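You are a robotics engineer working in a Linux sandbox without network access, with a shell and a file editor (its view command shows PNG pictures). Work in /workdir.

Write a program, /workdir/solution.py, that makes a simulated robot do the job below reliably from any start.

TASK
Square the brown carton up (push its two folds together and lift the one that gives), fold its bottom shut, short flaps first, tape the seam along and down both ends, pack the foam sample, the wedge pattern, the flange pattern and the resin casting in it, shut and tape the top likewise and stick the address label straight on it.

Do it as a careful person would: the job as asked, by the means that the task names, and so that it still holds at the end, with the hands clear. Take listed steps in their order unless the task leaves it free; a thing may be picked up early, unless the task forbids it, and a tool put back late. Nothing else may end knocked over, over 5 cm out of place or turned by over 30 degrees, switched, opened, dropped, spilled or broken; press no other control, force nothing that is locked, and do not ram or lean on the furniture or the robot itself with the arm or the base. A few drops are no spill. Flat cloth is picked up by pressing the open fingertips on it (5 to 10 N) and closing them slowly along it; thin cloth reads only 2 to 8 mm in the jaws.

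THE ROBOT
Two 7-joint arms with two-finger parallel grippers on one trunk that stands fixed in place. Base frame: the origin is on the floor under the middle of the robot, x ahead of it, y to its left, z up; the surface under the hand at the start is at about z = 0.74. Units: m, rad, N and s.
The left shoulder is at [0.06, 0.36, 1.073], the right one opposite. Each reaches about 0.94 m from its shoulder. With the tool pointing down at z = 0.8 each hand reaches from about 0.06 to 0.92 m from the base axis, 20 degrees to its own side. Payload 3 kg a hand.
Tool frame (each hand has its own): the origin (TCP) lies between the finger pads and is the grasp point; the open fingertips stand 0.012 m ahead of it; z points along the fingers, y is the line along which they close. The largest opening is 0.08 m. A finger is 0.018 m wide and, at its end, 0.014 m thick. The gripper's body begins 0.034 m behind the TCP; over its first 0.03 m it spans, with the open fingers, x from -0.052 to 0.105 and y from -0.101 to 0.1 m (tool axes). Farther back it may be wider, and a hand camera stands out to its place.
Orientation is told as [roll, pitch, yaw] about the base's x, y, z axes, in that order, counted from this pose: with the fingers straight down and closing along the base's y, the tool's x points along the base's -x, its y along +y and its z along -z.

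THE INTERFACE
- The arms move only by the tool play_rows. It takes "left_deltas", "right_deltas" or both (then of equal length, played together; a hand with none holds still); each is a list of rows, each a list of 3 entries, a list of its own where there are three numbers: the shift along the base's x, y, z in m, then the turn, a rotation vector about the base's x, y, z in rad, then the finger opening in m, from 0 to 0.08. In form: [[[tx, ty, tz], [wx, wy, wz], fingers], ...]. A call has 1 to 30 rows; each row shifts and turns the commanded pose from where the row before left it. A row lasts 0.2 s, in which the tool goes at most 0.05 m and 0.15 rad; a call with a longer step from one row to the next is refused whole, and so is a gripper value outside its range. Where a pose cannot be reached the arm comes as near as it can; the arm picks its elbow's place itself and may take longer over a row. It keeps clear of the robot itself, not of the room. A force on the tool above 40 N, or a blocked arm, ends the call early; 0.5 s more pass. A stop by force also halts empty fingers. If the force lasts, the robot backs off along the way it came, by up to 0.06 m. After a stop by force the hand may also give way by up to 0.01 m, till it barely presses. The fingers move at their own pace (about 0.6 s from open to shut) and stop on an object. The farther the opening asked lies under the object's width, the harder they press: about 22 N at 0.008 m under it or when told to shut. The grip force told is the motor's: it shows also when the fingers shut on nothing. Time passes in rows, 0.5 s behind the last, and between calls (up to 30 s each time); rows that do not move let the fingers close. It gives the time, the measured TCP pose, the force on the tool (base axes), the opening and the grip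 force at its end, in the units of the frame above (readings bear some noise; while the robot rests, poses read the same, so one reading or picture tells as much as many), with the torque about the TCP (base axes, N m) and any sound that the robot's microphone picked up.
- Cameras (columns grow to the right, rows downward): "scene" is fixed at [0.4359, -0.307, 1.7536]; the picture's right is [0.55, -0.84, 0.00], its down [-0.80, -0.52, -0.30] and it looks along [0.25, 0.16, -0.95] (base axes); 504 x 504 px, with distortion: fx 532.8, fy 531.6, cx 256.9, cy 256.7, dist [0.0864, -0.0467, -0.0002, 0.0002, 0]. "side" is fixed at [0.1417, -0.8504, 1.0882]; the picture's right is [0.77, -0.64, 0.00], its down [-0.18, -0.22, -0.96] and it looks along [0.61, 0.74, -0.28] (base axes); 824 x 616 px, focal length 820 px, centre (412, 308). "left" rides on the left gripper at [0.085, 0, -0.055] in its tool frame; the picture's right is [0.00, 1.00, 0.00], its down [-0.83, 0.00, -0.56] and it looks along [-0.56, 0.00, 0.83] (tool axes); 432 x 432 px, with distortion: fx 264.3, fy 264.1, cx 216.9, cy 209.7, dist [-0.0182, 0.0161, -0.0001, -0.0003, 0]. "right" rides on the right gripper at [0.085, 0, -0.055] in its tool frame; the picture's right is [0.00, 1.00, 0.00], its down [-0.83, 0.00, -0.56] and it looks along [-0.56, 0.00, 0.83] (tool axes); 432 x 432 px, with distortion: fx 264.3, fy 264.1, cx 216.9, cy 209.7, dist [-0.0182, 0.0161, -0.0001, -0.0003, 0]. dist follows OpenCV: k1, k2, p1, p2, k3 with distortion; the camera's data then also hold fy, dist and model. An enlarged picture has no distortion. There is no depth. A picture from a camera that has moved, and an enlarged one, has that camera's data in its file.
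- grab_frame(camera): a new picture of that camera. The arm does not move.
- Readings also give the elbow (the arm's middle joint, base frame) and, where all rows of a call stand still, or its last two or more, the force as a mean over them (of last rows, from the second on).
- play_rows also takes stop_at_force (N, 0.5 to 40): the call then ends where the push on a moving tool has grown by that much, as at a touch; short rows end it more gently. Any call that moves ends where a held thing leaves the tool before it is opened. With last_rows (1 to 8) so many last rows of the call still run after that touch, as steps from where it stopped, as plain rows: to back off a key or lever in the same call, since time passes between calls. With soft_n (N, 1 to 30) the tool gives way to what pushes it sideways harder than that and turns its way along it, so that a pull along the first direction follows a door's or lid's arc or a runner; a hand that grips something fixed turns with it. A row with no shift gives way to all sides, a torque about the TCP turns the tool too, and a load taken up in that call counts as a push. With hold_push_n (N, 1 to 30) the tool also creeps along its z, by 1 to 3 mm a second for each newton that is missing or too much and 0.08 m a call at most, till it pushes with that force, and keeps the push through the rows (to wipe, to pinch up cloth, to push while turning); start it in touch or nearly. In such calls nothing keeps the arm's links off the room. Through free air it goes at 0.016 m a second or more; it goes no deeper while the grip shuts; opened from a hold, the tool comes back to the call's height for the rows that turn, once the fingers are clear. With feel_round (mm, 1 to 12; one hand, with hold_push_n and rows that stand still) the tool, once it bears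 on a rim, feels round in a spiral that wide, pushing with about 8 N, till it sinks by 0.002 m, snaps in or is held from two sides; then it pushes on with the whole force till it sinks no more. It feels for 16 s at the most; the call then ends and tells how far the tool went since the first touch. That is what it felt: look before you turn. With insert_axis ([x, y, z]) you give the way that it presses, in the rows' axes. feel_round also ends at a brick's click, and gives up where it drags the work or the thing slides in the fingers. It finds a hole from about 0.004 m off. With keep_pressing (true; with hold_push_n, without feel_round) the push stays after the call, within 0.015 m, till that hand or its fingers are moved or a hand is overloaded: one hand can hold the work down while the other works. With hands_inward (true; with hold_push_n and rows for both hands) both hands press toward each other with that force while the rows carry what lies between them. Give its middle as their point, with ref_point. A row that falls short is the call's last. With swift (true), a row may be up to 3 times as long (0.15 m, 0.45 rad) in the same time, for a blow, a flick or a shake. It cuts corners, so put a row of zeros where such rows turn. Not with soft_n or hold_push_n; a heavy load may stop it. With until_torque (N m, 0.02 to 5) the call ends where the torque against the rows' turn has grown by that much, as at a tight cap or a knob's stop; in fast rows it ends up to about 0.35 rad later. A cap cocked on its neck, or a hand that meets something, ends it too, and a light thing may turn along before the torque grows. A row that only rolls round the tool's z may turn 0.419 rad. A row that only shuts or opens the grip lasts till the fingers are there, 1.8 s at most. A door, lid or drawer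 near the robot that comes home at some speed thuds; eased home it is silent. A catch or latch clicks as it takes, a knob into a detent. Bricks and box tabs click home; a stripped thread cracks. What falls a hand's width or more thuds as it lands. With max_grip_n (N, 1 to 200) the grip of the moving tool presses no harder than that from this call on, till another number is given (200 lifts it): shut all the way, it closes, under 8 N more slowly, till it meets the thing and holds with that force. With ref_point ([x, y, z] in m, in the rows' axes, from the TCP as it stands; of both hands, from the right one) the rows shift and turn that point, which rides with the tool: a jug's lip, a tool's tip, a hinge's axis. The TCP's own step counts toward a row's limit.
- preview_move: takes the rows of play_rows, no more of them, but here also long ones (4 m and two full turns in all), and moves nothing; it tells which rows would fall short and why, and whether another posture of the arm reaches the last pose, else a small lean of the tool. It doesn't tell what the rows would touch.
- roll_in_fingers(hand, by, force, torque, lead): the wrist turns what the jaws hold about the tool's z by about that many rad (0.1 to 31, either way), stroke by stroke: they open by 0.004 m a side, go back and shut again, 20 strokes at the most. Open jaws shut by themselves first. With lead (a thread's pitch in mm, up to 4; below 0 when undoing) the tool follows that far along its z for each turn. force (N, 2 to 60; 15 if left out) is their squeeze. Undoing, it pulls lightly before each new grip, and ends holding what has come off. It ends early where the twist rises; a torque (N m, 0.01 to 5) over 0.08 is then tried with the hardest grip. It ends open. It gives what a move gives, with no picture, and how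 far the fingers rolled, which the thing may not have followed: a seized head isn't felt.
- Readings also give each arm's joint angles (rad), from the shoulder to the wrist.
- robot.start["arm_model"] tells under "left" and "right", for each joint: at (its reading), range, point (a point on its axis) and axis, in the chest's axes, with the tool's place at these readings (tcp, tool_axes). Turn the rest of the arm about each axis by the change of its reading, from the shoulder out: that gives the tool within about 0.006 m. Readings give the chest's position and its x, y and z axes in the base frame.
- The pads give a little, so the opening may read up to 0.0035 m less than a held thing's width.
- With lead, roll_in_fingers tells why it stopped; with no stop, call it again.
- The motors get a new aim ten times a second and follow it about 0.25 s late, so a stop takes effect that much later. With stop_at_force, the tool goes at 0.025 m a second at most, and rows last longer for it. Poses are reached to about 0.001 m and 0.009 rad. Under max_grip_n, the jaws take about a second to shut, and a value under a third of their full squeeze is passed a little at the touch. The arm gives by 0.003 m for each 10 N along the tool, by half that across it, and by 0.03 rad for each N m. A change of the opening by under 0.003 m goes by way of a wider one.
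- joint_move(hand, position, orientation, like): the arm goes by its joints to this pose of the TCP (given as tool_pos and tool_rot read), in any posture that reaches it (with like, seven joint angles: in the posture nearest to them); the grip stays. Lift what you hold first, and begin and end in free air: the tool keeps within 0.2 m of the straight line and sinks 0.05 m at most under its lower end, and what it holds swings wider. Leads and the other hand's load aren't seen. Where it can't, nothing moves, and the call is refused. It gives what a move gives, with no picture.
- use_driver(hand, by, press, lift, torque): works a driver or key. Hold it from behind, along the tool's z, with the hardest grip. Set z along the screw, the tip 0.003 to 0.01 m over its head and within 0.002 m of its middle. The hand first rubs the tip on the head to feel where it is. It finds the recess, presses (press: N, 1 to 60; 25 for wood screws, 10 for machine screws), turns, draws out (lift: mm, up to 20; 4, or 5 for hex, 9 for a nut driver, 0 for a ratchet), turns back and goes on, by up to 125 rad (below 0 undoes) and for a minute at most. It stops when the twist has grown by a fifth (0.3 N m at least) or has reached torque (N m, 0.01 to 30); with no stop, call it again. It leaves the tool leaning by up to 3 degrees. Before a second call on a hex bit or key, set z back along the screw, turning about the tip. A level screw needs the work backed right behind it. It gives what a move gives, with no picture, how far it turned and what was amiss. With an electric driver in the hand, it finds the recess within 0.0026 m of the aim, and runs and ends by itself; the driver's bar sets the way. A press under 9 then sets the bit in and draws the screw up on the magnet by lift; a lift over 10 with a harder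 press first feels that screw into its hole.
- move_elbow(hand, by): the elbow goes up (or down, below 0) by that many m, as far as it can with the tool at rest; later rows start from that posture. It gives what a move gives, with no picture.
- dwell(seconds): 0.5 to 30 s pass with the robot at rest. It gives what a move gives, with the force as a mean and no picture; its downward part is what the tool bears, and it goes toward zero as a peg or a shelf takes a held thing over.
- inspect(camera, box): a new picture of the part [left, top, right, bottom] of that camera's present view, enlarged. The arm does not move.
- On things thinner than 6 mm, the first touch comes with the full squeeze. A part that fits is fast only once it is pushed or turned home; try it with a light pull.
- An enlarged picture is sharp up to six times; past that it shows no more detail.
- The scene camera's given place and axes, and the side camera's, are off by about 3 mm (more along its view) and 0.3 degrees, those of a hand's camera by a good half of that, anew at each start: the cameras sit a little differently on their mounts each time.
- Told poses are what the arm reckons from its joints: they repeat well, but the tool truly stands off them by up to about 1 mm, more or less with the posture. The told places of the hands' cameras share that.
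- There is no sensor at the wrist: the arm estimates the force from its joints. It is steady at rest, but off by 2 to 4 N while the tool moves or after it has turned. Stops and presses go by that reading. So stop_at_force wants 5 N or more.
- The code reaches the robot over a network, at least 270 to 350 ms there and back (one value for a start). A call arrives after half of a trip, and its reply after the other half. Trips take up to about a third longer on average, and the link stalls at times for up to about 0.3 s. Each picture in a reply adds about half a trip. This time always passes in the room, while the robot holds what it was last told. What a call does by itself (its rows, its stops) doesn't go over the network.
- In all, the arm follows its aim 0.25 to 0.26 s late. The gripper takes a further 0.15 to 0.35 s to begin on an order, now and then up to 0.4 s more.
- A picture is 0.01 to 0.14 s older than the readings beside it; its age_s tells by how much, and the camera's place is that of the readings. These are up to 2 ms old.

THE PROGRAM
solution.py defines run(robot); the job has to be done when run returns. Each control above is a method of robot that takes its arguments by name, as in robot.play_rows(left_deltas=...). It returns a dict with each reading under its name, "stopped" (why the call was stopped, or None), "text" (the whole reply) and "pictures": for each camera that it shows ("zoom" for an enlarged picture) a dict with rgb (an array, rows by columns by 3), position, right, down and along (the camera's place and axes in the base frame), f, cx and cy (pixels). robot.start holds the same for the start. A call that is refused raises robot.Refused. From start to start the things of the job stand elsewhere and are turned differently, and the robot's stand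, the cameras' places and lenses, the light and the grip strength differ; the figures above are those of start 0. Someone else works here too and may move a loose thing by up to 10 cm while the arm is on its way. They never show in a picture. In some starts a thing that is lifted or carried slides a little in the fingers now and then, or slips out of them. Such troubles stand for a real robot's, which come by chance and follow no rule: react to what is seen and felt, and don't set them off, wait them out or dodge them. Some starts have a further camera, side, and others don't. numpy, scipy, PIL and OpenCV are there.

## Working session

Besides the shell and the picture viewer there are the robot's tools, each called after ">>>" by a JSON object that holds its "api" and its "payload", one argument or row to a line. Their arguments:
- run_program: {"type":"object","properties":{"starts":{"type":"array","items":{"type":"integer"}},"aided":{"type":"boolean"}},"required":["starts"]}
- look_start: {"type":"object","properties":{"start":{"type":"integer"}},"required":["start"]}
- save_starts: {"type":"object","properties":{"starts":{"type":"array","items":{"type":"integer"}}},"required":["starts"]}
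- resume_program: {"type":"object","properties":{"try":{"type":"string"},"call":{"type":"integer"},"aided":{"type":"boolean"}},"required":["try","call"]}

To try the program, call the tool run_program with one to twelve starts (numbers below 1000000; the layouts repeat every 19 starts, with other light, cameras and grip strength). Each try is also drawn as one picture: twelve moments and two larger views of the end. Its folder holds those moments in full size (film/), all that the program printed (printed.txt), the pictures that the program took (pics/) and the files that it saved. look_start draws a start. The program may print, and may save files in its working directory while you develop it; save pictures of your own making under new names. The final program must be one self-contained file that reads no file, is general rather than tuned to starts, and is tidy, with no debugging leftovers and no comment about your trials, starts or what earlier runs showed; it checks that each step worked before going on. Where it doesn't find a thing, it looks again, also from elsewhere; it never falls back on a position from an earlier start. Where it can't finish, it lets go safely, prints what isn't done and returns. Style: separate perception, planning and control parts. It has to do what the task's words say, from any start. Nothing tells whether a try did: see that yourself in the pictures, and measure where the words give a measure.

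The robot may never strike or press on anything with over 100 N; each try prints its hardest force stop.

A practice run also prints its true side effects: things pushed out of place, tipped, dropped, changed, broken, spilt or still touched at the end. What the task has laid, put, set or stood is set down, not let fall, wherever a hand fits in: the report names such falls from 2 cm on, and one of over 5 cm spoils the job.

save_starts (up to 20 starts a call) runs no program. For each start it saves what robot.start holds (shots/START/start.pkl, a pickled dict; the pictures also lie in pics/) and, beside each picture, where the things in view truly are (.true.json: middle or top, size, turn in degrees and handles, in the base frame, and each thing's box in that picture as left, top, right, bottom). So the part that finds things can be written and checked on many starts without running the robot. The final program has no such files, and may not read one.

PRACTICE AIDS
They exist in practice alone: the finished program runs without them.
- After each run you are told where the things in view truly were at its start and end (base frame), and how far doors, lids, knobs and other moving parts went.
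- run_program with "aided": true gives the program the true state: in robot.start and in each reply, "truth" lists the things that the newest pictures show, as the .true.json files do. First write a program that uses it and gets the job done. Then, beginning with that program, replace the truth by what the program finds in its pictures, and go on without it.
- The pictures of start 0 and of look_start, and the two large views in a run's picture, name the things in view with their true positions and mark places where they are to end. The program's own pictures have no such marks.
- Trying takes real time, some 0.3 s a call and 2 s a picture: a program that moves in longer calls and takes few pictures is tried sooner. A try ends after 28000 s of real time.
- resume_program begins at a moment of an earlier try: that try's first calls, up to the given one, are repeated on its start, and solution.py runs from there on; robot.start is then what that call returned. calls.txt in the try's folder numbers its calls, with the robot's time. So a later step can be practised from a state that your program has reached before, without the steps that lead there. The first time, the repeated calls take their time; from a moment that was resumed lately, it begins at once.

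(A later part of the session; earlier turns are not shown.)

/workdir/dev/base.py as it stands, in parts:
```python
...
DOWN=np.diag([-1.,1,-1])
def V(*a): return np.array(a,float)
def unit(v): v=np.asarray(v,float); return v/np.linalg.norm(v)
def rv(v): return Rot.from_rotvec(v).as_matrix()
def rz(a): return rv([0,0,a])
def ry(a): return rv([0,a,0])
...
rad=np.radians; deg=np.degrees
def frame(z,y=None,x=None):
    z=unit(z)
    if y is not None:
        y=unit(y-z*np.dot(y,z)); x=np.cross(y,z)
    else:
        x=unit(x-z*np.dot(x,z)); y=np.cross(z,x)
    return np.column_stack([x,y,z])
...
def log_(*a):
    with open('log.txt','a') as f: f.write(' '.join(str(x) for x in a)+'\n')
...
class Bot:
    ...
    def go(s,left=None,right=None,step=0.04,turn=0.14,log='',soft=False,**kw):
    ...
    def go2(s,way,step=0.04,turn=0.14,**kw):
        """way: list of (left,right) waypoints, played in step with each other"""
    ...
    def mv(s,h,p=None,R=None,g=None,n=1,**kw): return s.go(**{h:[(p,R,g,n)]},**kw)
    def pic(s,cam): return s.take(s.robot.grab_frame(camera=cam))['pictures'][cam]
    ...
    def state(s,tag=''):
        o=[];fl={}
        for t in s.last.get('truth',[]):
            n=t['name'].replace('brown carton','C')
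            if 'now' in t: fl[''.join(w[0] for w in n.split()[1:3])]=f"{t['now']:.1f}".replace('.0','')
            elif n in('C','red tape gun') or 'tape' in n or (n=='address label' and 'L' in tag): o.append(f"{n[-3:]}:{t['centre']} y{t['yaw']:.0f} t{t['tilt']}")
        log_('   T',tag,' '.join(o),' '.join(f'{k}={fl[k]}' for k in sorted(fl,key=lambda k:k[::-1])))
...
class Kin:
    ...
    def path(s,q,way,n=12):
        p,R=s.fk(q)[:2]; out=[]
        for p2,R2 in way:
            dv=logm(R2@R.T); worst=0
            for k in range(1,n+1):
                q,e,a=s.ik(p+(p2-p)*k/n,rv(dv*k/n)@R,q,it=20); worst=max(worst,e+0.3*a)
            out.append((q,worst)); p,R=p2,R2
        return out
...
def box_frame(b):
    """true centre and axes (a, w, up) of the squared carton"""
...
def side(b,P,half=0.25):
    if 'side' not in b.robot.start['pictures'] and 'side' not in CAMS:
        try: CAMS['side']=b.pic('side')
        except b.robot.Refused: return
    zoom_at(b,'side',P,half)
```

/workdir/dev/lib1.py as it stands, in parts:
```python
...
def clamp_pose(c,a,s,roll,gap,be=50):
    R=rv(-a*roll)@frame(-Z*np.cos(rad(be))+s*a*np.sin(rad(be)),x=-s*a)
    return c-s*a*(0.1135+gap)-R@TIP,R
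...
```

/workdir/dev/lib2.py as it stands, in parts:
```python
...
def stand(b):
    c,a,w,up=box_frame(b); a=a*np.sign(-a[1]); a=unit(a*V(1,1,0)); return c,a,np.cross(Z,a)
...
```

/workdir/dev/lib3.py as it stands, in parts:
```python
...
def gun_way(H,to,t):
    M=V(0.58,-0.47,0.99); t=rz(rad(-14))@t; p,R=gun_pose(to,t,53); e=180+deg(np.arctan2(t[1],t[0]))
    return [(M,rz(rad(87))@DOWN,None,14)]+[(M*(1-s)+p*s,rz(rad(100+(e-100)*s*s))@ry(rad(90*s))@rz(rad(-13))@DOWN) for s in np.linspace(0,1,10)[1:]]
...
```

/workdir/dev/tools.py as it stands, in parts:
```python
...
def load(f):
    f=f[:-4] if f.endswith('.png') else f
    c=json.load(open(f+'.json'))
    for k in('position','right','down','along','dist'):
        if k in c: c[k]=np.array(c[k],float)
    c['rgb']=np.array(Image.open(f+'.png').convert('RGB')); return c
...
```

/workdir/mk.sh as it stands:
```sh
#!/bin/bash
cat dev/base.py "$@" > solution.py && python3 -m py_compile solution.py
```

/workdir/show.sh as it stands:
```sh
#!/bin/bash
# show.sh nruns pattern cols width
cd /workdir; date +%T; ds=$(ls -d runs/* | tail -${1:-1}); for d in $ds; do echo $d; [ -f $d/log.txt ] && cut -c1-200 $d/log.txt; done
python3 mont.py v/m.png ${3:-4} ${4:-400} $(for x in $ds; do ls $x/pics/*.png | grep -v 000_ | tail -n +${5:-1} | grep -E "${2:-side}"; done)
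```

```bash
cd /workdir; cat dev/e2.py dev/e3.py dev/e4.py dev/e5.py dev/e6.py; cat dev/tools.py; cat mont.py; ls runs; ls shots/3 shots/3/pics
```

```text
Z=V(0,0,1)
def gun_pose(roller,phi,tilt,ug=0.057,slip=0):
    t=V(np.cos(phi),np.sin(phi),0); fwd=np.cross(t,Z)
    al=rad(40)-tilt
    u=-Z*np.cos(al)+fwd*np.sin(al); v=np.cross(-t,u)
    R=np.column_stack([-u,v,t])@ry(slip); return roller-u*(0.2355-ug)+v*0.034,R
def slip_of(b):
    G=b.truth['red tape gun']; R=b.pose('right')[1]; d=R.T@(V(*G['centre'])-V(*G['handles'][0]))
    s=np.arctan2(d[2],-d[0]); log_('slip',deg(s),d,R.T@(V(*G['handles'][0])-b.pose('right')[0])); return s
def square(b):
    for tlL,hL,tlR,hR in[(0,0.001,0,0.002),(5,0.002,0,0.0095),(10,0.0037,20,0.009),(10,0.0037,0,0.002)]:
        C=b.truth['brown carton']; c=V(*C['centre'][:2],0.74); y=rad(C['yaw']); a=V(np.cos(y),np.sin(y),0)
        log_('== trial',tlL,hL,tlR,hR)
        RL=frame(-Z*np.cos(rad(tlL))+a*np.sin(rad(tlL)),x=-a); RR=frame(-Z*np.cos(rad(tlR))-a*np.sin(rad(tlR)),x=a)
        pL=c-a*0.11+Z*hL-RL@V(-0.009,0,0.012)
        pR=c+a*0.27+Z*hR-RR@V(-0.009,0,0.012)
        b.go(left=[(pL-a*0.008+Z*0.03,RL,0.05),(pL-a*0.008,None,None,4),(pL,None,None,2)],right=[(pR+a*0.008+Z*0.03,RR,0.05),(pR+a*0.008,None,None,4),(pR,None,None,2)])
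        for sq,up in[(3,0),(6,0),(9,0),(9,3),(9.5,8),(10,16)]:
            r=b.go(left=[(pL+a*sq/1000,None,None,3)],right=[(pR-a*sq/1000+Z*up/1000,None,None,3)]); b.state(f'{sq} {up}')
            if r['stopped']: break
        b.zoom('side',[250,280,600,540])
        if b.truth['brown carton left wall']['now']>6: return
        b.go(left=[(b.cmd['left'][0]-a*0.017,),(pL-a*0.008+Z*0.03,)],right=[(b.cmd['right'][0]+a*0.017,),(pR+a*0.008+Z*0.03,)])
def gun(b):
    b.mv('right',V(0.55,-0.5,1.0)); G=b.truth['red tape gun']
    y=rad(G['yaw']); u=V(np.cos(y),np.sin(y),0)
    H=V(*G['handles'][0])+u*0.058; R=rz(y)@DOWN
    b.go(right=[(H+Z*0.1,R,0.045),(H+Z*0.03,R),(H,R,None,3),(H,R,0.0,4)])
    C=b.truth['brown carton']; c=V(*C['centre'][:2],0.74)
    S=V(0.72,-0.50,0.7645)
    RL=frame(V(0.2,-0.3,-0.9),x=V(-1,0,0)); pL=c+V(-0.02,0.08,0.021)
    b.go(right=[(H+Z*0.03,None,None,4),(V(0.66,-0.5,0.99),rz(rad(-90))@DOWN,None,14)],left=[(pL+Z*0.04,RL,0.0),(pL,None,None,8)]); slip_of(b)
    p,R=gun_pose(S+Z*0.05,rad(17),rad(53))
    way=[]
    for s in np.linspace(0,1,10)[1:]:
        way.append((V(0.66,-0.5,0.99)*(1-s)+p*s,rz(rad(-77-86*s))@ry(rad(90*s))@rz(rad(-13))@DOWN))
    way[-1]=(p,R)
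    b.go(right=way); sl=slip_of(b); b.state()
    for tilt in(30,55,77,10):
        sl=slip_of(b)
        p,R=gun_pose(S,rad(17),rad(tilt),0.058,sl); pull=-np.cross(V(np.cos(rad(17)),np.sin(rad(17)),0),Z)
        b.go(right=[(p+Z*0.015,R),(p-Z*0.003,None,None,5)]); b.state(str(tilt))
        b.mv('right',p-Z*0.003+pull*0.05,step=0.008); b.zoom('side',[500,330,824,570])
        if np.linalg.norm(b.force('right')[:2])>5.5: log_('pull?')
        b.mv('right',p+pull*0.05+Z*0.03,step=0.008); b.zoom('side',[500,330,824,570])
def run(robot):
    t0=time.time(); b=Bot(robot); x=b.truth['brown carton']['centre'][0]
    (square if x<0.67 else gun)(b)
    log_('wall',time.time()-t0)
Z=V(0,0,1)
def square(b):
    C=b.truth['brown carton']; c=V(*C['centre'][:2],0.74); y=rad(C['yaw']); a=V(np.cos(y),np.sin(y),0)
    def L(tl,sq,h=None):
        R=frame(-Z*np.cos(rad(tl))+a*np.sin(rad(tl)),x=-a)
        h=0.0005+0.018*np.sin(rad(tl)) if h is None else h
        return c+a*(sq-0.11)+Z*h-R@V(-0.009,0,0.012),R
    RR=frame(-Z,x=a)
    def Rr(th,sq,dz=0):
        e=V(np.cos(rad(th)),np.sin(rad(th)))
        return c+a*(0.11+(0.16-sq)*e[0])+Z*(0.004+dz+(0.16-sq)*e[1])-RR@V(-0.009,0,0.012),RR
    pL,RL=L(5,-0.008); pR=Rr(2,-0.008)[0]
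    b.go(left=[(pL+Z*0.1,RL,0.05),(pL+Z*0.02,),(pL,None,None,3)],right=[(pR+Z*0.1,RR,0.05),(pR+Z*0.02,),(pR,None,None,3)])
    b.go(left=[L(5,0)+(None,2),L(5,0.009)+(None,3)],right=[Rr(2,0)+(None,2),Rr(2,0.009)+(None,3)])
    sq=lambda t:np.interp(t,[10,30,70,90],[0.009,0.004,0.002,0.002])
    sl=lambda t:np.interp(t,[10,30,50,70],[0.009,0.004,0.002,-0.002])
    def sweep(T):
        b.go(right=[Rr(t,sq(t)) for t in T],left=[L(np.interp(t,[25,55],[5,25]),sl(t)) for t in T]); b.state(str(T[-1]))
    sweep([3,4,6,8,11,14,17,20]+list(range(24,73,4)))
    dn=lambda t:np.interp(t,[72,88,130,150],[0.002,0.005,0.003,0.001])
    b.go(right=[Rr(t,dn(t)) for t in range(76,93,4)]); b.state('92')
    b.mv('left',b.cmd['left'][0]-a*0.02);b.state('left back'); b.mv('left',b.cmd['left'][0]-a*0.15+Z*0.1); b.state('left gone')
    t0=92
    for T in(124,148,164):
        b.go(right=[Rr(t,dn(t)) for t in range(t0+4,T+1,4)]); b.state(str(T)); zoom_at(b,'side',c+Z*0.08,0.3)
        for t in(108,100,92,84,76):
            b.go(right=[Rr(x,0.0035) for x in np.arange(T if t==108 else t+8,t-1,-4)]+[(None,None,None,2)]); b.state(str(t)); t0=t
            if b.truth['brown carton left wall']['now']>t+5: break
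    b.mv('right',b.cmd['right'][0]+a*0.03+Z*0.03); b.state('free'); b.robot.dwell(seconds=5); zoom_at(b,'side',c+Z*0.08,0.3); b.state('later')
def label(b):
    Lb=b.truth['address label']; c=V(*Lb['centre']); y=rad(Lb['yaw']+90); f=V(np.cos(y),np.sin(y),0)
    tl=rad(36); z=f*np.cos(tl)-Z*np.sin(tl); R=frame(z,x=np.cross(Z,f))
    p=c-f*0.052
    b.go(left=[(p-f*0.03+Z*0.1,R,0.04),(p-f*0.03+Z*0.012,),(p,None,None,6)],right=[(V(0.45,-0.55,1.0),)]); 
    zoom_at(b,'side',c-f*0.05,0.15)
    b.mv('left',g=0,n=4); zoom_at(b,'side',c-f*0.05,0.15); b.state('L')
    b.mv('left',p+Z*0.02,step=0.005); zoom_at(b,'side',c-f*0.05,0.15); b.state('L')
    b.mv('left',p+Z*0.06-f*0.02,step=0.008); zoom_at(b,'side',c-f*0.05,0.15); b.state('L')
    b.mv('left',p+Z*0.08-f*0.1,step=0.015); zoom_at(b,'side',c-f*0.05,0.15); b.state('L')
    R0=frame(f,x=np.cross(Z,f))
    b.mv('left',p+Z*0.08-f*0.1,R0); zoom_at(b,'side',c-f*0.05,0.15); b.state('L'); b.pic('left')
    log_(b.truth['address label'])
def run(robot):
    t0=time.time(); b=Bot(robot); x=b.truth['brown carton']['centre'][0]
    (square if x>0.648 else label)(b)
    log_('wall',time.time()-t0)
def main(b,n):
    move_item(b,'flange pattern',(0.56,0.24)); drag(b,(0.60,-0.24),rad(-90))
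    square(b,132,0 if n==3 else 12); c,a,w,up=box_frame(b); log_(c,a,w,up); c[2]=0.8235
    side(b,c,0.3); b.showq=True
    quarter(b,c,a,0.129,0.0835,to=V(0.58,-0.20,0),off=(0,0.01)); log_(box_frame(b))
    side(b,box_frame(b)[0],0.3)
def main(b,n):
    b.pic('scene'); c,a,w=stand(b); b.showq=True
    long_flaps(b,c,a,w); side(b,c+Z*0.05,0.2)
def main(b,n):
    b.pic('scene'); c,a,w=stand(b); b.showq=True
    top=c[2]+0.0515; E=c+a*0.1135; E[2]=top; F=E-a*0.227; sl=rad(1)
    G=lambda P,t:gun_pose(P,w,t,0.059,sl)
    b.go(right=[G(F-a*0.014-Z*0.008,-36)+(None,4)]); log_(b.r['right_elbow'])
    R=frame(-Z,x=w); p=c-a*0.02+w*0.05; p[2]=top+0.012
    way=[(V(0.66,0.2,1.12),R,0.0),(V(0.66,0.0,1.1),),(p+Z*0.13,),(p+Z*0.02,),(p,None,None,3),(p-Z*0.005,None,None,3)]
    b.go(left=way[:2],soft=True); b.go(left=way[2:],soft=True); log_(b.r['left_elbow'],b.r['right_elbow']); b.state('held'); b.pic('side'); b.pic('scene')
    if b.short: return
    for d in(0.011,0.0095,0.008):
        b.go(right=[G(F-a*d-Z*0.008,-36)+(None,2),(None,None,None,3)]); b.state(str(d))
    b.go(right=[G(F-a*0.008-Z*0.055,-36)+(None,8),(None,None,None,2)]); b.state('down')
    b.go(right=[G(F-a*0.012-Z*0.055,-36)+(None,2)])
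    b.go(left=[(p+Z*0.02,None,None,2)]+way[:3][::-1])
    b.go(right=[G(F-a*0.012-Z*0.055,t) for t in range(-30,19,6)]); b.state('cut')
    b.go(right=[G(F-a*0.04-Z*0.05,16)+(None,3),G(F-a*0.05+Z*0.03,30)+(None,4),G(F+a*0.05+Z*0.07,40)+(None,4)]); b.state('away')
    p,R=look_pose(F-Z*0.03,rad(-120),rad(25),0.4); b.mv('left',p,R,soft=True); c1=b.pic('left'); CAMS['left']=c1; zoom_at(b,'left',F-Z*0.02,0.1)
import sys,json,cv2,numpy as np
sys.path.insert(0,'/workdir/dev')
from base import *
from PIL import Image
def load(f):
    f=f[:-4] if f.endswith('.png') else f
    c=json.load(open(f+'.json'))
    for k in('position','right','down','along','dist'):
        if k in c: c[k]=np.array(c[k],float)
    c['rgb']=np.array(Image.open(f+'.png').convert('RGB')); return c
def ortho(c,o,ex,ey,xr,yr,res,grid=0.01):
    xs=np.arange(xr[0],xr[1],res); ys=np.arange(yr[1],yr[0],-res)
    X,Y=np.meshgrid(xs,ys); P=o+X[...,None]*ex+Y[...,None]*ey
    uv=project(c,P.reshape(-1,3)).reshape(*X.shape,2).astype(np.float32)
    im=cv2.remap(c['rgb'],uv[...,0]-0.5,uv[...,1]-0.5,cv2.INTER_CUBIC).copy()
    if grid:
        ov=im.copy()
        for k in range(int(np.ceil(xr[0]/grid)),int(xr[1]/grid)+1):
            x=int(round((k*grid-xr[0])/res)); cv2.line(ov,(x,0),(x,im.shape[0]),(0,255,255) if k%5 else (255,255,0),1)
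            if k%5==0: cv2.putText(im,f'{k*grid*1000:.0f}',(x+2,12),0,0.4,(255,255,0))
        for k in range(int(np.ceil(yr[0]/grid)),int(yr[1]/grid)+1):
            y=int(round((yr[1]-k*grid)/res)); cv2.line(ov,(0,y),(im.shape[1],y),(0,255,255) if k%5 else (255,255,0),1)
            if k%5==0: cv2.putText(im,f'{k*grid*1000:.0f}',(2,y-2),0,0.4,(255,255,0))
        im=cv2.addWeighted(im,0.8,ov,0.2,0)
    return im
def save(im,f='v/m.png'): Image.fromarray(im).save('/workdir/'+f)
import pickle
def start(i): return pickle.load(open(f'/workdir/shots/{i}/start.pkl','rb'))
_S=start(0); KIN={h:Kin(_S['arm_model'][h]) for h in('left','right')}
def chk(h,way,q=None):
    k=KIN[h]; r=k.path(k.at if q is None else q,way)
    for (q,w),(p,R) in zip(r,way):
        P=k.fk(q)[2]; print(h,p,'q',np.round(q,2),'err %.3f'%w,'elbow',np.round(P[3],2),'wrist',np.round(P[4],2))
    return q
def swivel(h,q):
    P=KIN[h].fk(q)[2]; S,E,W=P[0],P[3],P[4]; n=unit(W-S); up=unit(Z-n*n[2]); out=np.cross(n,up)*(1 if h=='right' else -1)
    return deg(np.arctan2((E-S)@out,(E-S)@up))
def iksw(h,p,R,sw,q,it=60):
    k=KIN[h]; q=np.array(q,float)
    for i in range(it):
        p0,R0,P,A=k.fk(q); s0=swivel(h,q); e=np.r_[p-p0,0.3*logm(R@R0.T),0.2*rad((sw-s0+180)%360-180)]
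        if np.linalg.norm(e)<3e-4: return q
        Js=np.r_[[0.2*rad((swivel(h,q+1e-4*np.eye(7)[j])-s0+180)%360-180)/1e-4 for j in range(4)],0,0,0]
        J=np.vstack([np.cross(A,p0-P).T,0.3*A.T,Js]); dq=np.linalg.solve(J.T@J+1e-4*np.eye(7),J.T@e); q+=dq*min(1,0.4/np.abs(dq).max())
    return None
import sys,glob
from PIL import Image,ImageDraw
# usage: mont.py out cols width files...
out,cols,w=sys.argv[1],int(sys.argv[2]),int(sys.argv[3]); fs=sys.argv[4:]
ims=[Image.open(f).convert('RGB') for f in fs]
ims=[im.resize((w,int(im.height*w/im.width)),Image.LANCZOS) for im in ims]
h=max(i.height for i in ims); rows=(len(ims)+cols-1)//cols
W=Image.new('RGB',(w*cols,h*rows))
for k,(im,f) in enumerate(zip(ims,fs)):
    ImageDraw.Draw(im).text((3,3),f.split('/')[-1][:-4],fill=(255,255,0)); W.paste(im,((k%cols)*w,(k//cols)*h))
W.save(out)
002_start0
003_start0
004_start0
005_start3
005_start7
006_start0
006_start3
007_start0
007_start3
008_start0
008_start3
009_start3
009_start4
010_start0
010_start22
010_start3
011_start12
011_start22
011_start3
012_start22
012_start3
013_start3
014_start3
015_start3
016_start3
017_start3
018_start3
019_start3
020_start3
021_start3
022_start3
023_start3
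024_start3
025_start3
026_start3
027_start3
028_start3
shots/3:
pics
start.pkl

shots/3/pics:
000_left.json
000_left.png
000_left.true.json
000_right.json
000_right.png
000_right.true.json
000_scene.json
000_scene.png
000_scene.true.json
000_side.json
000_side.png
000_side.true.json
```

View /workdir/start0/pics/000_side.png

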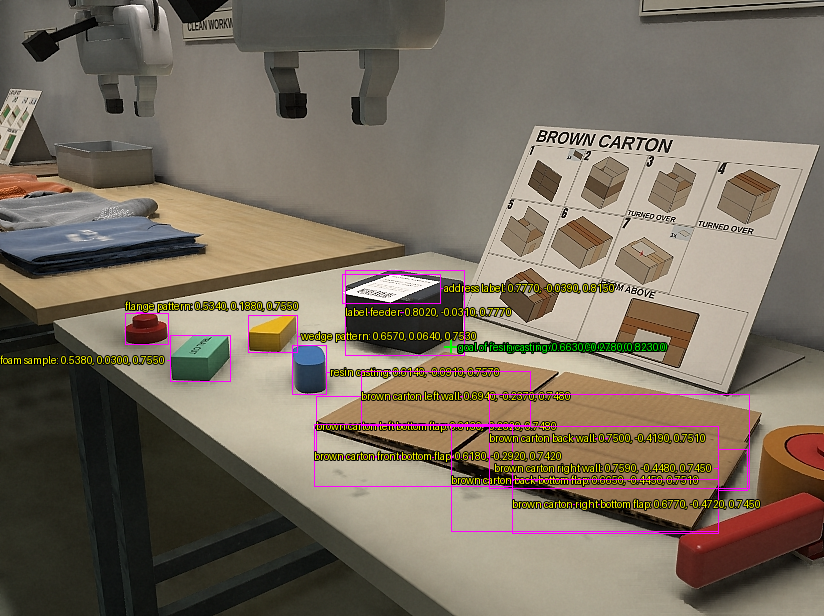

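View /workdir/start0/pics/000_scene.png

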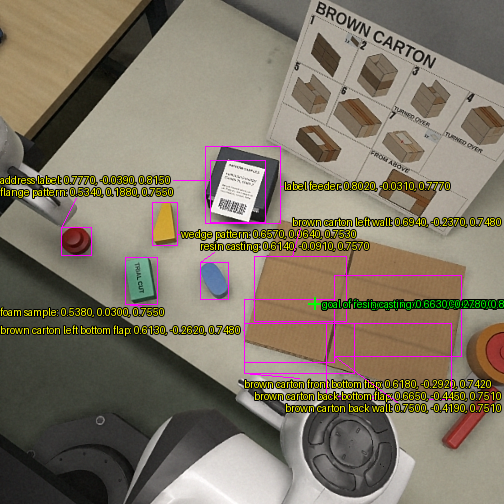

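```bash
cd /workdir; cat > dev/lay.py <<'E'
import json,glob,numpy as np
XE=[.46,.41,.41,.46,.46,.31,.36,.46,.51,.36,.51,.46,.41,.41,.51,.41,.51,.36,.46]
def truth(i):
    T={}
    for f in glob.glob(f'/workdir/shots/{i}/pics/*.true.json'):
        d=json.load(open(f)); d=d if isinstance(d,list) else d.get('things',d)
        for t in d: T[t['name']]=t
    return T
if __name__=='__main__':
    for i in range(19):
        T=truth(i); s=f'{i:2} xe{XE[i]:.2f}'
        for n in('brown carton','label feeder','red tape gun','foam sample','wedge pattern','flange pattern','resin casting'):
            t=T.get(n)
            if t is None: s+=f' {n[:2]} -'; continue
            c=t['handles'][0] if 'gun' in n else t['centre']; s+=f" {n[:2]} {c[0]*100:.0f},{c[1]*100:.0f}"+(f",{t['yaw']:.0f}" if n[:2] in('br','la') or 'gun' in n else '')
        print(s)
    print(truth(3)['label feeder'],truth(3)['wedge pattern'],truth(3)['resin casting'],truth(3)['flange pattern'])
E
python3 dev/lay.py
```

```text
 0 xe0.46 br 70,-27,-73 la 80,-3,-73 re - fo 54,3 we 66,6 fl 53,19 re 61,-9
 1 xe0.41 br - la 78,14,-90 re - fo 45,15 we 50,3 fl 53,29 re 63,11
 2 xe0.41 br 57,-27,-74 la - re - fo 58,-9 we 53,15 fl 62,6 re 47,-1
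 3 xe0.46 br 65,-22,-90 la - re - fo 76,-7 we 61,12 fl 59,-1 re 49,9
 4 xe0.46 br 64,-19,-88 la - re - fo 60,2 we 62,22 fl 52,4 re 61,12
 5 xe0.31 br 48,-35,-88 la - re - fo 45,-9 we 42,8 fl 55,13 re 59,-5
 6 xe0.36 br 55,-25,-64 la - re - fo 52,17 we 50,2 fl 46,-7 re 40,2
 7 xe0.46 br 70,-18,-89 la 86,4,-108 re - fo 58,17 we 76,19 fl 61,-1 re 64,8
 8 xe0.51 br 74,-18,-102 la - re - fo 74,28 we 74,-0 fl 64,9 re 74,11
 9 xe0.36 br 62,-26,-110 la 73,4,-90 re - fo 60,5 we 68,18 fl 51,6 re 40,10
10 xe0.51 br 69,-22,-98 la - re - fo 82,-7 we 66,23 fl 79,6 re 63,-2
11 xe0.46 br 61,-25,-24 la - re - fo 69,-8 we 72,10 fl 59,-5 re 56,7
12 xe0.41 br 56,-32,26 la 80,6,-62 re - fo 66,-0 we 48,17 fl 59,13 re 46,4
13 xe0.41 br 69,-29,-70 la - re - fo 55,-9 we 64,12 fl 47,2 re 57,3
14 xe0.51 br 70,-22,-90 la - re - fo 70,4 we 57,-7 fl 82,-7 re 66,17
15 xe0.41 br 59,-27,-74 la 80,9,-99 re - fo 63,8 we 47,4 fl 76,-10 re 56,-1
16 xe0.51 br 69,-27,-101 la 90,9,-65 re - fo 66,-0 we 54,7 fl 73,21 re 57,-8
17 xe0.36 br - la 75,3,-74 re - fo 49,18 we 46,2 fl 65,16 re 54,-1
18 xe0.46 br 72,-18,-87 la 83,14,-90 re - fo 49,20 we 60,23 fl 72,4 re 72,29Traceback (most recent call last):
  File "/workdir/dev/lay.py", line 17, in <module>
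    print(truth(3)['label feeder'],truth(3)['wedge pattern'],truth(3)['resin casting'],truth(3)['flange pattern'])
          ~~~~~~~~^^^^^^^^^^^^^^^^
KeyError: 'label feeder'
```

```bash
cd /workdir; python3 - <<'E'
import json
for f in ['scene','side']:
    d=json.load(open(f'shots/3/pics/000_{f}.true.json'))
    for t in d:
        if not t['name'].startswith('brown carton '): print(f,t)
E
python3 - <<'E'
import sys; sys.path.insert(0,'/workdir/dev')
from lay import *
for i in range(19):
    t=truth(i).get('address label'); print(i,XE[i],t and (t['centre'],t['yaw']))
E
```

```text
0 0.46 ([0.777, -0.039, 0.815], -73.0)
1 0.41 ([0.755, 0.14, 0.815], -90.0)
2 0.41 ([0.729, -0.019, 0.815], -61.0)
3 0.46 ([0.805, 0.04, 0.815], -90.0)
4 0.46 ([0.832, 0.027, 0.815], -90.0)
5 0.31 ([0.675, 0.038, 0.815], -87.0)
6 0.36 ([0.739, -0.031, 0.815], -112.0)
7 0.46 ([0.832, 0.046, 0.815], -108.0)
8 0.51 ([0.894, 0.089, 0.815], -112.0)
9 0.36 ([0.705, 0.04, 0.815], -90.0)
10 0.51 ([0.885, 0.073, 0.815], -94.0)
11 0.46 ([0.836, -0.044, 0.815], -80.0)
12 0.41 ([0.777, 0.043, 0.815], -62.0)
13 0.41 ([0.763, -0.005, 0.815], -127.0)
14 0.51 ([0.855, 0.04, 0.815], -90.0)
15 0.41 ([0.771, 0.097, 0.815], -99.0)
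16 0.51 ([0.873, 0.079, 0.815], -65.0)
17 0.36 ([0.723, 0.022, 0.815], -74.0)
18 0.46 ([0.805, 0.14, 0.815], -90.0)Traceback (most recent call last):
  File "<stdin>", line 5, in <module>
TypeError: string indices must be integers, not 'str'
```

```bash
cd /workdir
cat > dev/lib4.py <<'E'
def put_gun(b,H,y,to,t,sl=0):
    R=rz(y)@DOWN@ry(sl); way=gun_way(H,to,t)
    b.go(right=way[::-1][:-1]+[way[0][:3]],log='flat')
    b.go(right=[(H+Z*0.04,R,None,14),(H+Z*0.012,None,None,3),(H+Z*0.001,None,None,3),(None,None,0.045,4),(H+Z*0.12,)],log='laid')
def turn(b,c,a,h0,h1,to,off,r0,dr):
    """h0: centre height over the table now, h1: after; off: grip (w,z) from centre"""
    w=np.cross(Z,a); o=w*off[0]+Z*off[1]
    P=lambda p,r,gap,g=None:[clamp_pose(p,a,s,rad(r),gap)+(g,) for s in(1,-1)]
    b.go2([P(c+o+Z*0.1,r0,0.06,0.05),P(c+o,r0,0.05),P(c+o,r0,0.025)+[2],P(c+o,r0,-0.004)+[7]],log='clamp')
    way=[P(c+o+Z*0.015,r0,-0.004)+[2]]
    for k in np.linspace(0,1,13)[1:]:
        ph=k*np.pi/2; m=c*(1-k)+to*k; m[2]=0.74+h1*np.sin(ph)+h0*np.cos(ph)+0.015
        e=m+rv(-a*rad(dr)*k)@o; way.append(P(e,r0+dr*k,-0.004))
    b.go2(way,log='turned'); b.state('turned')
    e=e-Z*0.0155
    b.go2([P(e,r0+dr,-0.004)+[3],P(e,r0+dr,-0.004)+[2],P(e,r0+dr,0.006)+[3],P(e+Z*0.02,r0+dr,0.04)],log='free'); b.state('free')
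E
cat > dev/e7.py <<'E'
def main(b,n):
    b.pic('scene'); c,a,w=stand(b); b.showq=True
    b.go(left=[(V(0.5,0.2,1.1),DOWN)])
    E=c+a*0.1135; E[2]=c[2]+0.0515
    put_gun(b,V(0.662,-0.679,0.769),rad(10),E+a*0.06+Z*0.0,w); b.state('gun')
    b.go(right=[(V(0.55,-0.5,1.0),DOWN)]); b.pic('scene'); c,a,w=stand(b)
    turn(b,c,a,0.129,0.0835,V(0.56,-0.21,0),(0,0.015),55,-90); side(b,c,0.35)
    c,_,ww,up=box_frame(b); log_(c,_,ww,up); a=unit(np.cross(up,Z)); log_(a); w=np.cross(Z,a); c[2]=0.8235
    turn(b,c,a,0.0835,0.0515,V(0.58,-0.17,0),(0.012,0.02),58,-90); side(b,c,0.35); log_(box_frame(b))
E
./mk.sh dev/lib1.py dev/lib2.py dev/lib3.py dev/lib4.py dev/e7.py; tail -3 runs/028_start3/calls.txt | cut -c1-200
```

```text
69 194.4 s play_rows
70 194.8 s grab_frame
71 195.3 s inspect
```

>>> {"api": "resume_program", "payload": {
  "try": "028_start3",
  "call": 71,
  "aided": true
}}

```text
start 3: the program ran to its end; ended at 244 s after 15 calls; force stops 0; side effects: none; picture: runs/029_start3/film.png
truly, at the start (base frame, m): brown carton middle [0.65, -0.22, 0.742], turned -90.0 degrees; foam sample middle [0.761, -0.072, 0.755], turned -11.0 degrees; brown carton inside top [0.608, -0.22, 0.823], turned -90.0 degrees; wedge pattern middle [0.612, 0.115, 0.753], turned -134.0 degrees; flange pattern middle [0.59, -0.012, 0.755], turned 66.0 degrees; resin casting middle [0.489, 0.086, 0.757], turned 122.0 degrees; address label middle [0.805, 0.04, 0.815], turned -90.0 degrees; brown carton back bottom flap middle [0.561, -0.38, 0.751], turned to 0.0 degrees (shut 90.0, open 0.0); brown carton right bottom flap middle [0.565, -0.41, 0.745], turned to -0.0 degrees (shut 90.0, open 0.0); brown carton back wall middle [0.65, -0.38, 0.751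], turned to 178.0 degrees (shut 90.0, open 0.0); brown carton right wall middle [0.65, -0.41, 0.745], turned to 2.0 degrees (shut 90.0, open 0.0); brown carton front bottom flap middle [0.561, -0.22, 0.742], turned to 0.0 degrees (shut 90.0, open 0.0); brown carton left bottom flap middle [0.565, -0.19, 0.748], turned to 0.0 degrees (shut 90.0, open 0.0); brown carton back top flap middle [0.739, -0.38, 0.751], turned to 0.0 degrees (shut 90.0, open 0.0); brown carton right top flap middle [0.735, -0.41, 0.745], turned to -0.0 degrees (shut 90.0, open 0.0); brown carton left wall middle [0.65, -0.19, 0.748], turned to 2.0 degrees (shut 90.0, open 0.0)
truly, at the end (base frame, m): brown carton middle [0.663, -0.177, 0.79], turned -97.0 degrees; foam sample middle [0.761, -0.072, 0.755], turned -11.0 degrees; brown carton inside top [0.582, -0.167, 0.748], turned -97.0 degrees; wedge pattern middle [0.612, 0.115, 0.753], turned -134.0 degrees; resin casting middle [0.489, 0.086, 0.757], turned 122.0 degrees; address label middle [0.805, 0.04, 0.815], turned -90.0 degrees; brown carton right wall middle [0.567, -0.28, 0.79], turned to 88.3 degrees (shut 90.0, open 0.0); brown carton left wall middle [0.596, -0.058, 0.79], turned to 88.3 degrees (shut 90.0, open 0.0); brown carton right top flap middle [0.568, -0.28, 0.875], turned to -0.0 degrees (shut 90.0, open 0.0); brown carton left top flap middle [0.596, -0.058, 0.875], turned to 0.0 degrees (shut 90.0, open 0.0); brown carton right bottom flap middle [0.572, -0.239, 0.746], turned to 89.9 degrees (shut 90.0, open 0.0); brown carton left bottom flap middle [0.592, -0.098, 0.746], turned to 89.9 degrees (shut 90.0, open 0.0); brown carton back wall middle [0.501, -0.16, 0.79], turned to 91.7 degrees (shut 90.0,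 open 0.0); brown carton back top flap middle [0.501, -0.161, 0.879], turned to 0.9 degrees (shut 90.0, open 0.0); brown carton back bottom flap middle [0.541, -0.166, 0.742], turned to 89.9 degrees (shut 90.0, open 0.0); brown carton front bottom flap middle [0.623, -0.172, 0.742], turned to 90.2 degrees (shut 90.0, open 0.0)
truly, parts that move: brown carton back bottom flap turns from 90 (shut) to 0 (open) degrees: 0 at the start, 0 to 90 on the way, 89.9 at the end; brown carton right bottom flap turns from 90 (shut) to 0 (open) degrees: -0 at the start, -0 to 90 on the way, 89.9 at the end; brown carton back wall turns from 90 (shut) to 0 (open) degrees: 178 at the start, 91.7 to 178 on the way, 91.7 at the end; brown carton right wall turns from 90 (shut) to 0 (open) degrees: 2 at the start, 2 to 88.3 on the way, 88.3 at the end; brown carton front bottom flap turns from 90 (shut) to 0 (open) degrees: 0 at the start, 0 to 90.3 on the way, 90.2 at the end; brown carton left bottom flap turns from 90 (shut) to 0 (open) degrees: 0 at the start, 0 to 90 on the way, 89.9 at the end; brown carton back top flap turns from 90 (shut) to 0 (open) degrees: 0 at the start, 0 to 0.9 on the way, 0.9 at the end; brown carton right top flap turns from 90 (shut) to 0 (open) degrees: -0 at the start, -0 to -0 on the way, -0 at the end
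```

```bash
cd /workdir; ./show.sh 1 'zoom|scene' 4 400
```

```text
07:11:58
runs/029_start3
[201]  l p501,200,1100 e1.5,0.3,-0.5 a6 F-0,0,1 M0.1,-0.2,-0.0 w0.0 q-1.9,0.4,2.3,2.3,-0.3,1.2,0.6 
[207] flat r p582,-470,990 e1.5,-0.4,-0.2 a11 F0,2,-4 M-0.5,-0.2,0.2 w22.0 q-1.6,1.0,1.6,2.1,-1.1,1.4,-1.0 
[214] laid r p663,-680,889 e0.8,-0.9,-0.3 a8 F-1,1,0 M-0.2,-0.1,-0.0 w45.0 q-1.4,1.1,1.2,1.6,-1.1,1.2,-0.1 
   T gun C:[0.496, -0.156, 0.869] y-98 t90 gun:[0.695, -0.657, 0.769] y10 t0 bb=90 fb=90.2 lb=89.9 lt=0 rt=-0 lw=88.3 rw=88.3
[216]  r p552,-500,1000 e1.5,-0.3,-0.1 a4 F1,-0,0 M0.1,0.2,0.1 w45.0 q-1.8,0.8,1.7,2.2,-0.9,1.2,0.3 
[223] clamp l p597,-41,884 e2.4,5.4,-0.2 a7 F-3,9,3 M0.2,-0.3,-0.4 w50.5 q-0.3,1.3,1.1,1.4,0.1,1.3,-0.8 
[223] clamp r p563,-297,885 e3.1,-4.3,0.4 a10 F-3,-9,4 M-0.6,-0.2,-0.2 w50.0 q-1.3,1.4,1.3,1.9,-0.3,1.3,-0.7 
[226] turned l p565,-79,839 e3.1,5.5,-0.4 a8 F-1,8,5 M0.5,0.1,-0.1 w50.0 q-0.3,1.1,0.9,2.1,-0.5,-0.4,-1.5 
[226] turned r p530,-335,840 e2.4,-3.7,1.2 a12 F0,-7,1 M-0.2,0.2,0.0 w50.0 q-1.7,1.4,1.0,2.5,-1.3,0.2,-1.4 
   T turned C:[0.562, -0.207, 0.755] y-97 t1 bb=90 fb=90.2 lb=89.9 rb=89.9 bt=0.9 lt=0 rt=-0 bw=91.7 lw=88.3 rw=88.3
[229] free l p570,-40,843 e1.4,1.5,-0.6 a7 F-2,0,5 M0.5,0.0,-0.2 w50.0 q-0.4,1.1,0.9,2.2,-0.6,-0.3,-1.5 
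[229] free r p523,-374,844 e2.2,0.5,0.1 a8 F1,2,2 M-0.2,0.1,0.0 w50.0 q-1.9,1.5,1.1,2.5,-1.2,0.3,-1.6 
   T free C:[0.562, -0.207, 0.742] y-97 t0 bb=89.9 fb=90.2 lb=89.9 rb=89.9 bt=0.9 lt=0 rt=-0 bw=91.7 lw=88.3 rw=88.3
[ 0.5617 -0.2094  0.8237] [-0.1302 -0.9915  0.    ] [0. 0. 1.] [ 0.9915 -0.1302 -0.    ]
[-0.1302 -0.9915  0.    ]
[237] clamp l p595,-81,844 e4.3,6.3,-0.3 a10 F-0,9,4 M0.6,-0.3,-0.1 w49.8 q-0.2,1.4,1.0,1.3,0.2,1.3,-0.8 
[237] clamp r p560,-338,846 e1.9,-3.1,1.8 a9 F-4,-9,3 M0.0,-0.2,0.2 w50.5 q-1.3,1.4,1.2,1.8,-0.2,1.4,-0.8 
[240] turned l p580,-38,820 e4.0,5.7,0.9 a13 F0,9,5 M0.4,-0.1,-0.0 w50.3 q-0.4,1.2,0.9,2.1,-0.4,-0.3,-1.6 
[240] turned r p545,-294,819 e1.1,-3.2,0.1 a9 F-0,-7,1 M-0.4,0.3,0.2 w50.5 q-1.4,1.3,1.0,2.5,-1.2,-0.0,-1.3 
   T turned C:[0.664, -0.177, 0.802] y-98 t88 bb=89.9 fb=90.2 lb=89.9 rb=89.9 bt=0.9 ft=0.7 lt=0 rt=-0 bw=91.7 lw=88.3 rw=88.3
[244] free l p583,2,824 e1.3,2.1,0.2 a4 F-3,-0,5 M0.4,-0.1,-0.2 w50.0 q-0.5,1.2,1.0,2.2,-0.5,-0.2,-1.7 
[244] free r p541,-333,824 e3.0,1.0,0.7 a6 F-0,2,0 M-0.1,0.0,-0.0 w50.0 q-1.6,1.4,1.0,2.5,-1.2,0.2,-1.5 
   T free C:[0.663, -0.177, 0.79] y-97 t90 bb=89.9 fb=90.2 lb=89.9 rb=89.9 bt=0.9 ft=0.7 lt=0 rt=-0 bw=91.7 lw=88.3 rw=88.3
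(array([ 0.5816, -0.1694,  0.79  ]), array([-0.1219, -0.9925,  0.    ]), array([-0.9925,  0.1219,  0.    ]), array([-0., -0.,  1.]))
wall 58.84227776527405
```

```bash
cd /workdir
tail -2 runs/029_start3/calls.txt; cat > dev/e8.py <<'E'
def main(b,n):
    b.go(left=[(V(0.5,0.15,1.05),DOWN,0.045)],right=[(b.cmd['right'][0]+V(0,-0.05,0.15),),(V(0.45,-0.55,1.05),DOWN)])
    b.pic('scene'); c,a,w=stand(b)
    for th,ph,da,dw in[(0,0,0,0.021),(25,0,0.028,0.021),(25,12,0.028,0.008)]:
        c,a,w=stand(b); log_('==',th,ph)
        R=rv(w*rad(-th))@rv(-a*rad(ph))@frame(-Z,x=-w); p=c+a*da+w*dw; log_(R[:,2]@a,R[:,2]@w)
        at=lambda z:V(p[0],p[1],z)
        b.go(left=[(at(1.0),R),(at(0.90),)])
        for z in(0.86,0.83,0.80,0.785,0.772):
            r=b.mv('left',at(z),stop_at_force=7); b.state()
            if r['stopped']: break
        side(b,c+Z*0.06,0.16)
        z=b.cmd['left'][0][2]; b.mv('left',at(z+0.03),step=0.01); b.state(); b.mv('left',at(0.96)); b.state()
E
./mk.sh dev/lib1.py dev/lib2.py dev/lib3.py dev/lib4.py dev/e8.py
```

```text
85 243.7 s play_rows
86 244.1 s inspect
```

>>> {"api": "resume_program", "payload": {
  "try": "029_start3",
  "call": 86,
  "aided": true
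}}

```text
start 3: the program ran to its end; ended at 298 s after 29 calls; force stops 0; side effects: parcel is still touched; parcel back top is still touched; parcel front top is still touched; picture: runs/030_start3/film.png
truly, at the start (base frame, m): brown carton middle [0.65, -0.22, 0.742], turned -90.0 degrees; foam sample middle [0.761, -0.072, 0.755], turned -11.0 degrees; brown carton inside top [0.608, -0.22, 0.823], turned -90.0 degrees; wedge pattern middle [0.612, 0.115, 0.753], turned -134.0 degrees; flange pattern middle [0.59, -0.012, 0.755], turned 66.0 degrees; resin casting middle [0.489, 0.086, 0.757], turned 122.0 degrees; address label middle [0.805, 0.04, 0.815], turned -90.0 degrees; brown carton back bottom flap middle [0.561, -0.38, 0.751], turned to 0.0 degrees (shut 90.0, open 0.0); brown carton right bottom flap middle [0.565, -0.41, 0.745], turned to -0.0 degrees (shut 90.0, open 0.0); brown carton back wall middle [0.65, -0.38, 0.751], turned to 178.0 degrees (shut 90.0, open 0.0); brown carton right wall middle [0.65, -0.41, 0.745], turned to 2.0 degrees (shut 90.0, open 0.0); brown carton front bottom flap middle [0.561, -0.22, 0.742], turned to 0.0 degrees (shut 90.0, open 0.0); brown carton left bottom flap middle [0.565, -0.19, 0.748], turned to 0.0 degrees (shut 90.0, open 0.0); brown carton back top flap middle [0.739, -0.38, 0.751], turned to 0.0 degrees (shut 90.0, open 0.0); brown carton right top flap middle [0.735, -0.41, 0.745], turned to -0.0 degrees (shut 90.0, open 0.0); brown carton left wall middle [0.65, -0.19, 0.748], turned to 2.0 degrees (shut 90.0, open 0.0)
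truly, at the end (base frame, m): brown carton middle [0.626, -0.186, 0.956], turned -103.0 degrees; foam sample middle [0.761, -0.072, 0.755], turned -11.0 degrees; brown carton inside top [0.541, -0.166, 0.929], turned -103.0 degrees; wedge pattern middle [0.612, 0.115, 0.753], turned -134.0 degrees; flange pattern middle [0.56, 0.241, 0.755], turned 66.0 degrees; resin casting middle [0.489, 0.086, 0.757], turned 122.0 degrees; address label middle [0.805, 0.04, 0.815], turned -90.0 degrees; brown carton front bottom flap middle [0.579, -0.175, 0.916], turned to 90.0 degrees (shut 90.0, open 0.0); brown carton right bottom flap middle [0.522, -0.237, 0.927], turned to 89.7 degrees (shut 90.0, open 0.0); brown carton back bottom flap middle [0.499, -0.161, 0.929], turned to 89.7 degrees (shut 90.0, open 0.0); brown carton right wall middle [0.521, -0.279, 0.97], turned to 88.3 degrees (shut 90.0, open 0.0); brown carton left bottom flap middle [0.557, -0.099, 0.926], turned to 89.7 degrees (shut 90.0, open 0.0); brown carton front top flap middle [0.641, -0.19, 1.044], turned to -0.7 degrees (shut 90.0, open 0.0); brown carton back wall middle [0.468, -0.153, 0.984], turned to 91.7 degrees (shut 90.0, open 0.0); brown carton right top flap middle [0.535, -0.282, 1.054], turned to -0.0 degrees (shut 90.0, open 0.0); brown carton left wall middle [0.573, -0.061, 0.97], turned to 88.3 degrees (shut 90.0, open 0.0)
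truly, parts that move: brown carton back bottom flap turns from 90 (shut) to 0 (open) degrees: 0 at the start, 0 to 90 on the way, 89.7 at the end; brown carton right bottom flap turns from 90 (shut) to 0 (open) degrees: -0 at the start, -0 to 89.9 on the way, 89.7 at the end; brown carton back wall turns from 90 (shut) to 0 (open) degrees: 178 at the start, 91.7 to 178 on the way, 91.7 at the end; brown carton right wall turns from 90 (shut) to 0 (open) degrees: 2 at the start, 2 to 88.3 on the way, 88.3 at the end; brown carton front bottom flap turns from 90 (shut) to 0 (open) degrees: 0 at the start, 0 to 90.2 on the way, 90 at the end; brown carton left bottom flap turns from 90 (shut) to 0 (open) degrees: 0 at the start, 0 to 89.9 on the way, 89.7 at the end; brown carton back top flap turns from 90 (shut) to 0 (open) degrees: 0 at the start, -2.4 to 1.4 on the way, -2.4 at the end; brown carton right top flap turns from 90 (shut) to 0 (open) degrees: -0 at the start, -0 to -0 on the way, -0 at the end
```

```bash
cd /workdir; ./show.sh 1 'zoom' 3 600 | sed -E 's/ (bb|fb|lb|rb|bw|lw|rw)=[0-9.]+//g'
```

```text
07:15:25
runs/030_start3
[250]  l p501,150,1050 e0.6,-0.3,-0.1 a6 F-1,0,1 M0.0,-0.3,-0.0 w45.0  
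[250]  r p450,-551,1050 e-0.4,-0.9,-0.1 a2 F-1,2,1 M-0.2,0.0,0.1 w50.0  
== 0 0
0.0 0.0
[253]  l p604,-170,900 e1.1,0.2,-0.5 a6 F-0,-0,1 M0.1,-0.1,-0.0 w45.0  
[256]  l p603,-170,860 e0.7,0.1,-0.5 a6 F1,0,2 M-0.1,0.2,-0.1 w45.0  
   T  C:[0.663, -0.176, 0.79] y-98 t90 bt=-0.2 ft=1 lt=0 rt=-0
[258]  l p603,-170,829 e0.6,0.2,-1.0 a6 F-1,-1,-1 M0.0,-0.1,0.1 w45.0  
   T  C:[0.656, -0.179, 0.79] y-99 t90 bt=-1.5 ft=0.4 lt=0
[260]  l p604,-170,799 e1.1,-0.1,-0.6 a5 F-0,1,2 M0.0,-0.1,-0.1 w45.0  
   T  C:[0.656, -0.178, 0.79] y-98 t90 bt=-1.6 ft=-0.1
[261]  l p603,-170,786 e0.4,-0.3,0.8 a6 F0,1,3 M-0.1,0.1,-0.1 w45.0  
   T  C:[0.656, -0.178, 0.79] y-98 t90 ft=-0.3 lt=0
[263]  l p603,-170,782 e0.8,-0.5,9.5 a9 F-0,-1,-2 M0.1,0.0,-0.1 w45.0  STOP stopped in row 1 (left hand): the force on the tool changed by as much
   T  C:[0.656, -0.178, 0.791] y-98 t90 bt=-2.4 ft=-0.3
[266]  l p602,-170,812 e-0.0,0.2,0.8 a10 F1,-1,-2 M0.1,-0.1,0.1 w45.0  
   T  C:[0.655, -0.177, 0.822] y-98 t90 bt=-2.4 ft=-0.3
[267]  l p602,-169,961 e-0.2,0.7,1.2 a10 F1,-1,-2 M0.1,0.2,0.1 w45.0  
   T  C:[0.655, -0.177, 0.971] y-98 t90 ft=-0.3 lt=0
== 25 0
0.4226182617406994 5.355757185217239e-19
[270]  l p591,-198,900 e0.1,0.5,0.4 a10 F-0,-2,-2 M0.2,-0.1,0.1 w45.0  
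[272]  l p591,-198,861 e0.2,0.1,1.0 a10 F2,0,-1 M-0.1,0.1,-0.1 w45.0  
   T  C:[0.644, -0.202, 0.87] y-98 t91 bt=-2.4 ft=-0.3
[274]  l p590,-198,831 e-0.3,0.6,0.6 a10 F-1,1,-1 M-0.1,-0.1,0.1 w45.0  
   T  C:[0.644, -0.202, 0.839] y-98 t91 bt=-2.4 ft=-0.3
[276]  l p591,-198,801 e0.1,0.6,0.7 a10 F-1,0,-2 M-0.1,-0.1,-0.0 w45.0  
   T  C:[0.647, -0.187, 0.805] y-98 t91 ft=-0.7 rt=-0
[278]  l p591,-199,788 e0.6,0.0,2.9 a10 F1,-1,3 M0.3,0.2,0.0 w45.0  
   T  C:[0.648, -0.181, 0.791] y-98 t90 ft=-0.7 rt=-0
[279]  l p591,-198,785 e0.3,0.5,12.9 a11 F1,-0,-1 M-0.1,0.0,-0.1 w45.0  STOP stopped in row 1 (left hand): the force on the tool changed by as much
   T  C:[0.647, -0.181, 0.791] y-98 t90 ft=-0.7 rt=-0
[281]  l p590,-199,815 e-1.2,-0.4,0.2 a12 F1,-0,-1 M-0.2,0.1,-0.0 w45.0  
   T  C:[0.645, -0.181, 0.822] y-98 t91 ft=-0.7 rt=-0
[283]  l p590,-199,960 e-0.9,-0.2,0.2 a11 F0,0,-2 M-0.1,0.1,0.1 w45.0  
   T  C:[0.646, -0.181, 0.967] y-98 t91 ft=-0.7 rt=-0
== 25 12
0.41338303874795657 -0.20791169081775931
[285]  l p569,-200,901 e0.3,0.7,1.4 a12 F1,-0,-0 M-0.0,0.0,0.1 w45.0  
[288]  l p568,-201,862 e-0.5,0.0,1.8 a11 F0,2,-1 M-0.2,0.1,-0.1 w45.0  
   T  C:[0.626, -0.189, 0.857] y-103 t80 ft=-0.7 rt=-0
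[290]  l p568,-201,832 e-0.4,-0.4,2.0 a11 F-1,-1,0 M0.2,-0.0,0.1 w45.0  
   T  C:[0.626, -0.189, 0.828] y-103 t80 ft=-0.7 rt=-0
[292]  l p569,-201,801 e-0.1,0.0,1.4 a11 F-0,-0,-2 M-0.0,-0.1,-0.0 w45.0  
   T  C:[0.626, -0.189, 0.797] y-103 t80 ft=-0.7 rt=-0
[294]  l p569,-202,792 e-0.1,-0.7,7.0 a12 F0,1,-0 M0.0,-0.0,-0.1 w45.0  STOP stopped in row 1 (left hand): the force on the tool changed by as much
   T  C:[0.627, -0.188, 0.789] y-103 t80 ft=-0.7 rt=-0
[296]  l p568,-200,822 e-0.8,0.3,-0.4 a4 F1,0,-2 M-0.1,-0.0,-0.1 w45.0  
   T  C:[0.626, -0.187, 0.818] y-103 t80 ft=-0.7 rt=-0
[298]  l p568,-200,959 e-0.6,1.1,-0.8 a2 F-0,0,-2 M0.1,-0.0,0.0 w45.0  
   T  C:[0.626, -0.186, 0.956] y-103 t80 ft=-0.7 rt=-0
wall 68.02555823326111
```

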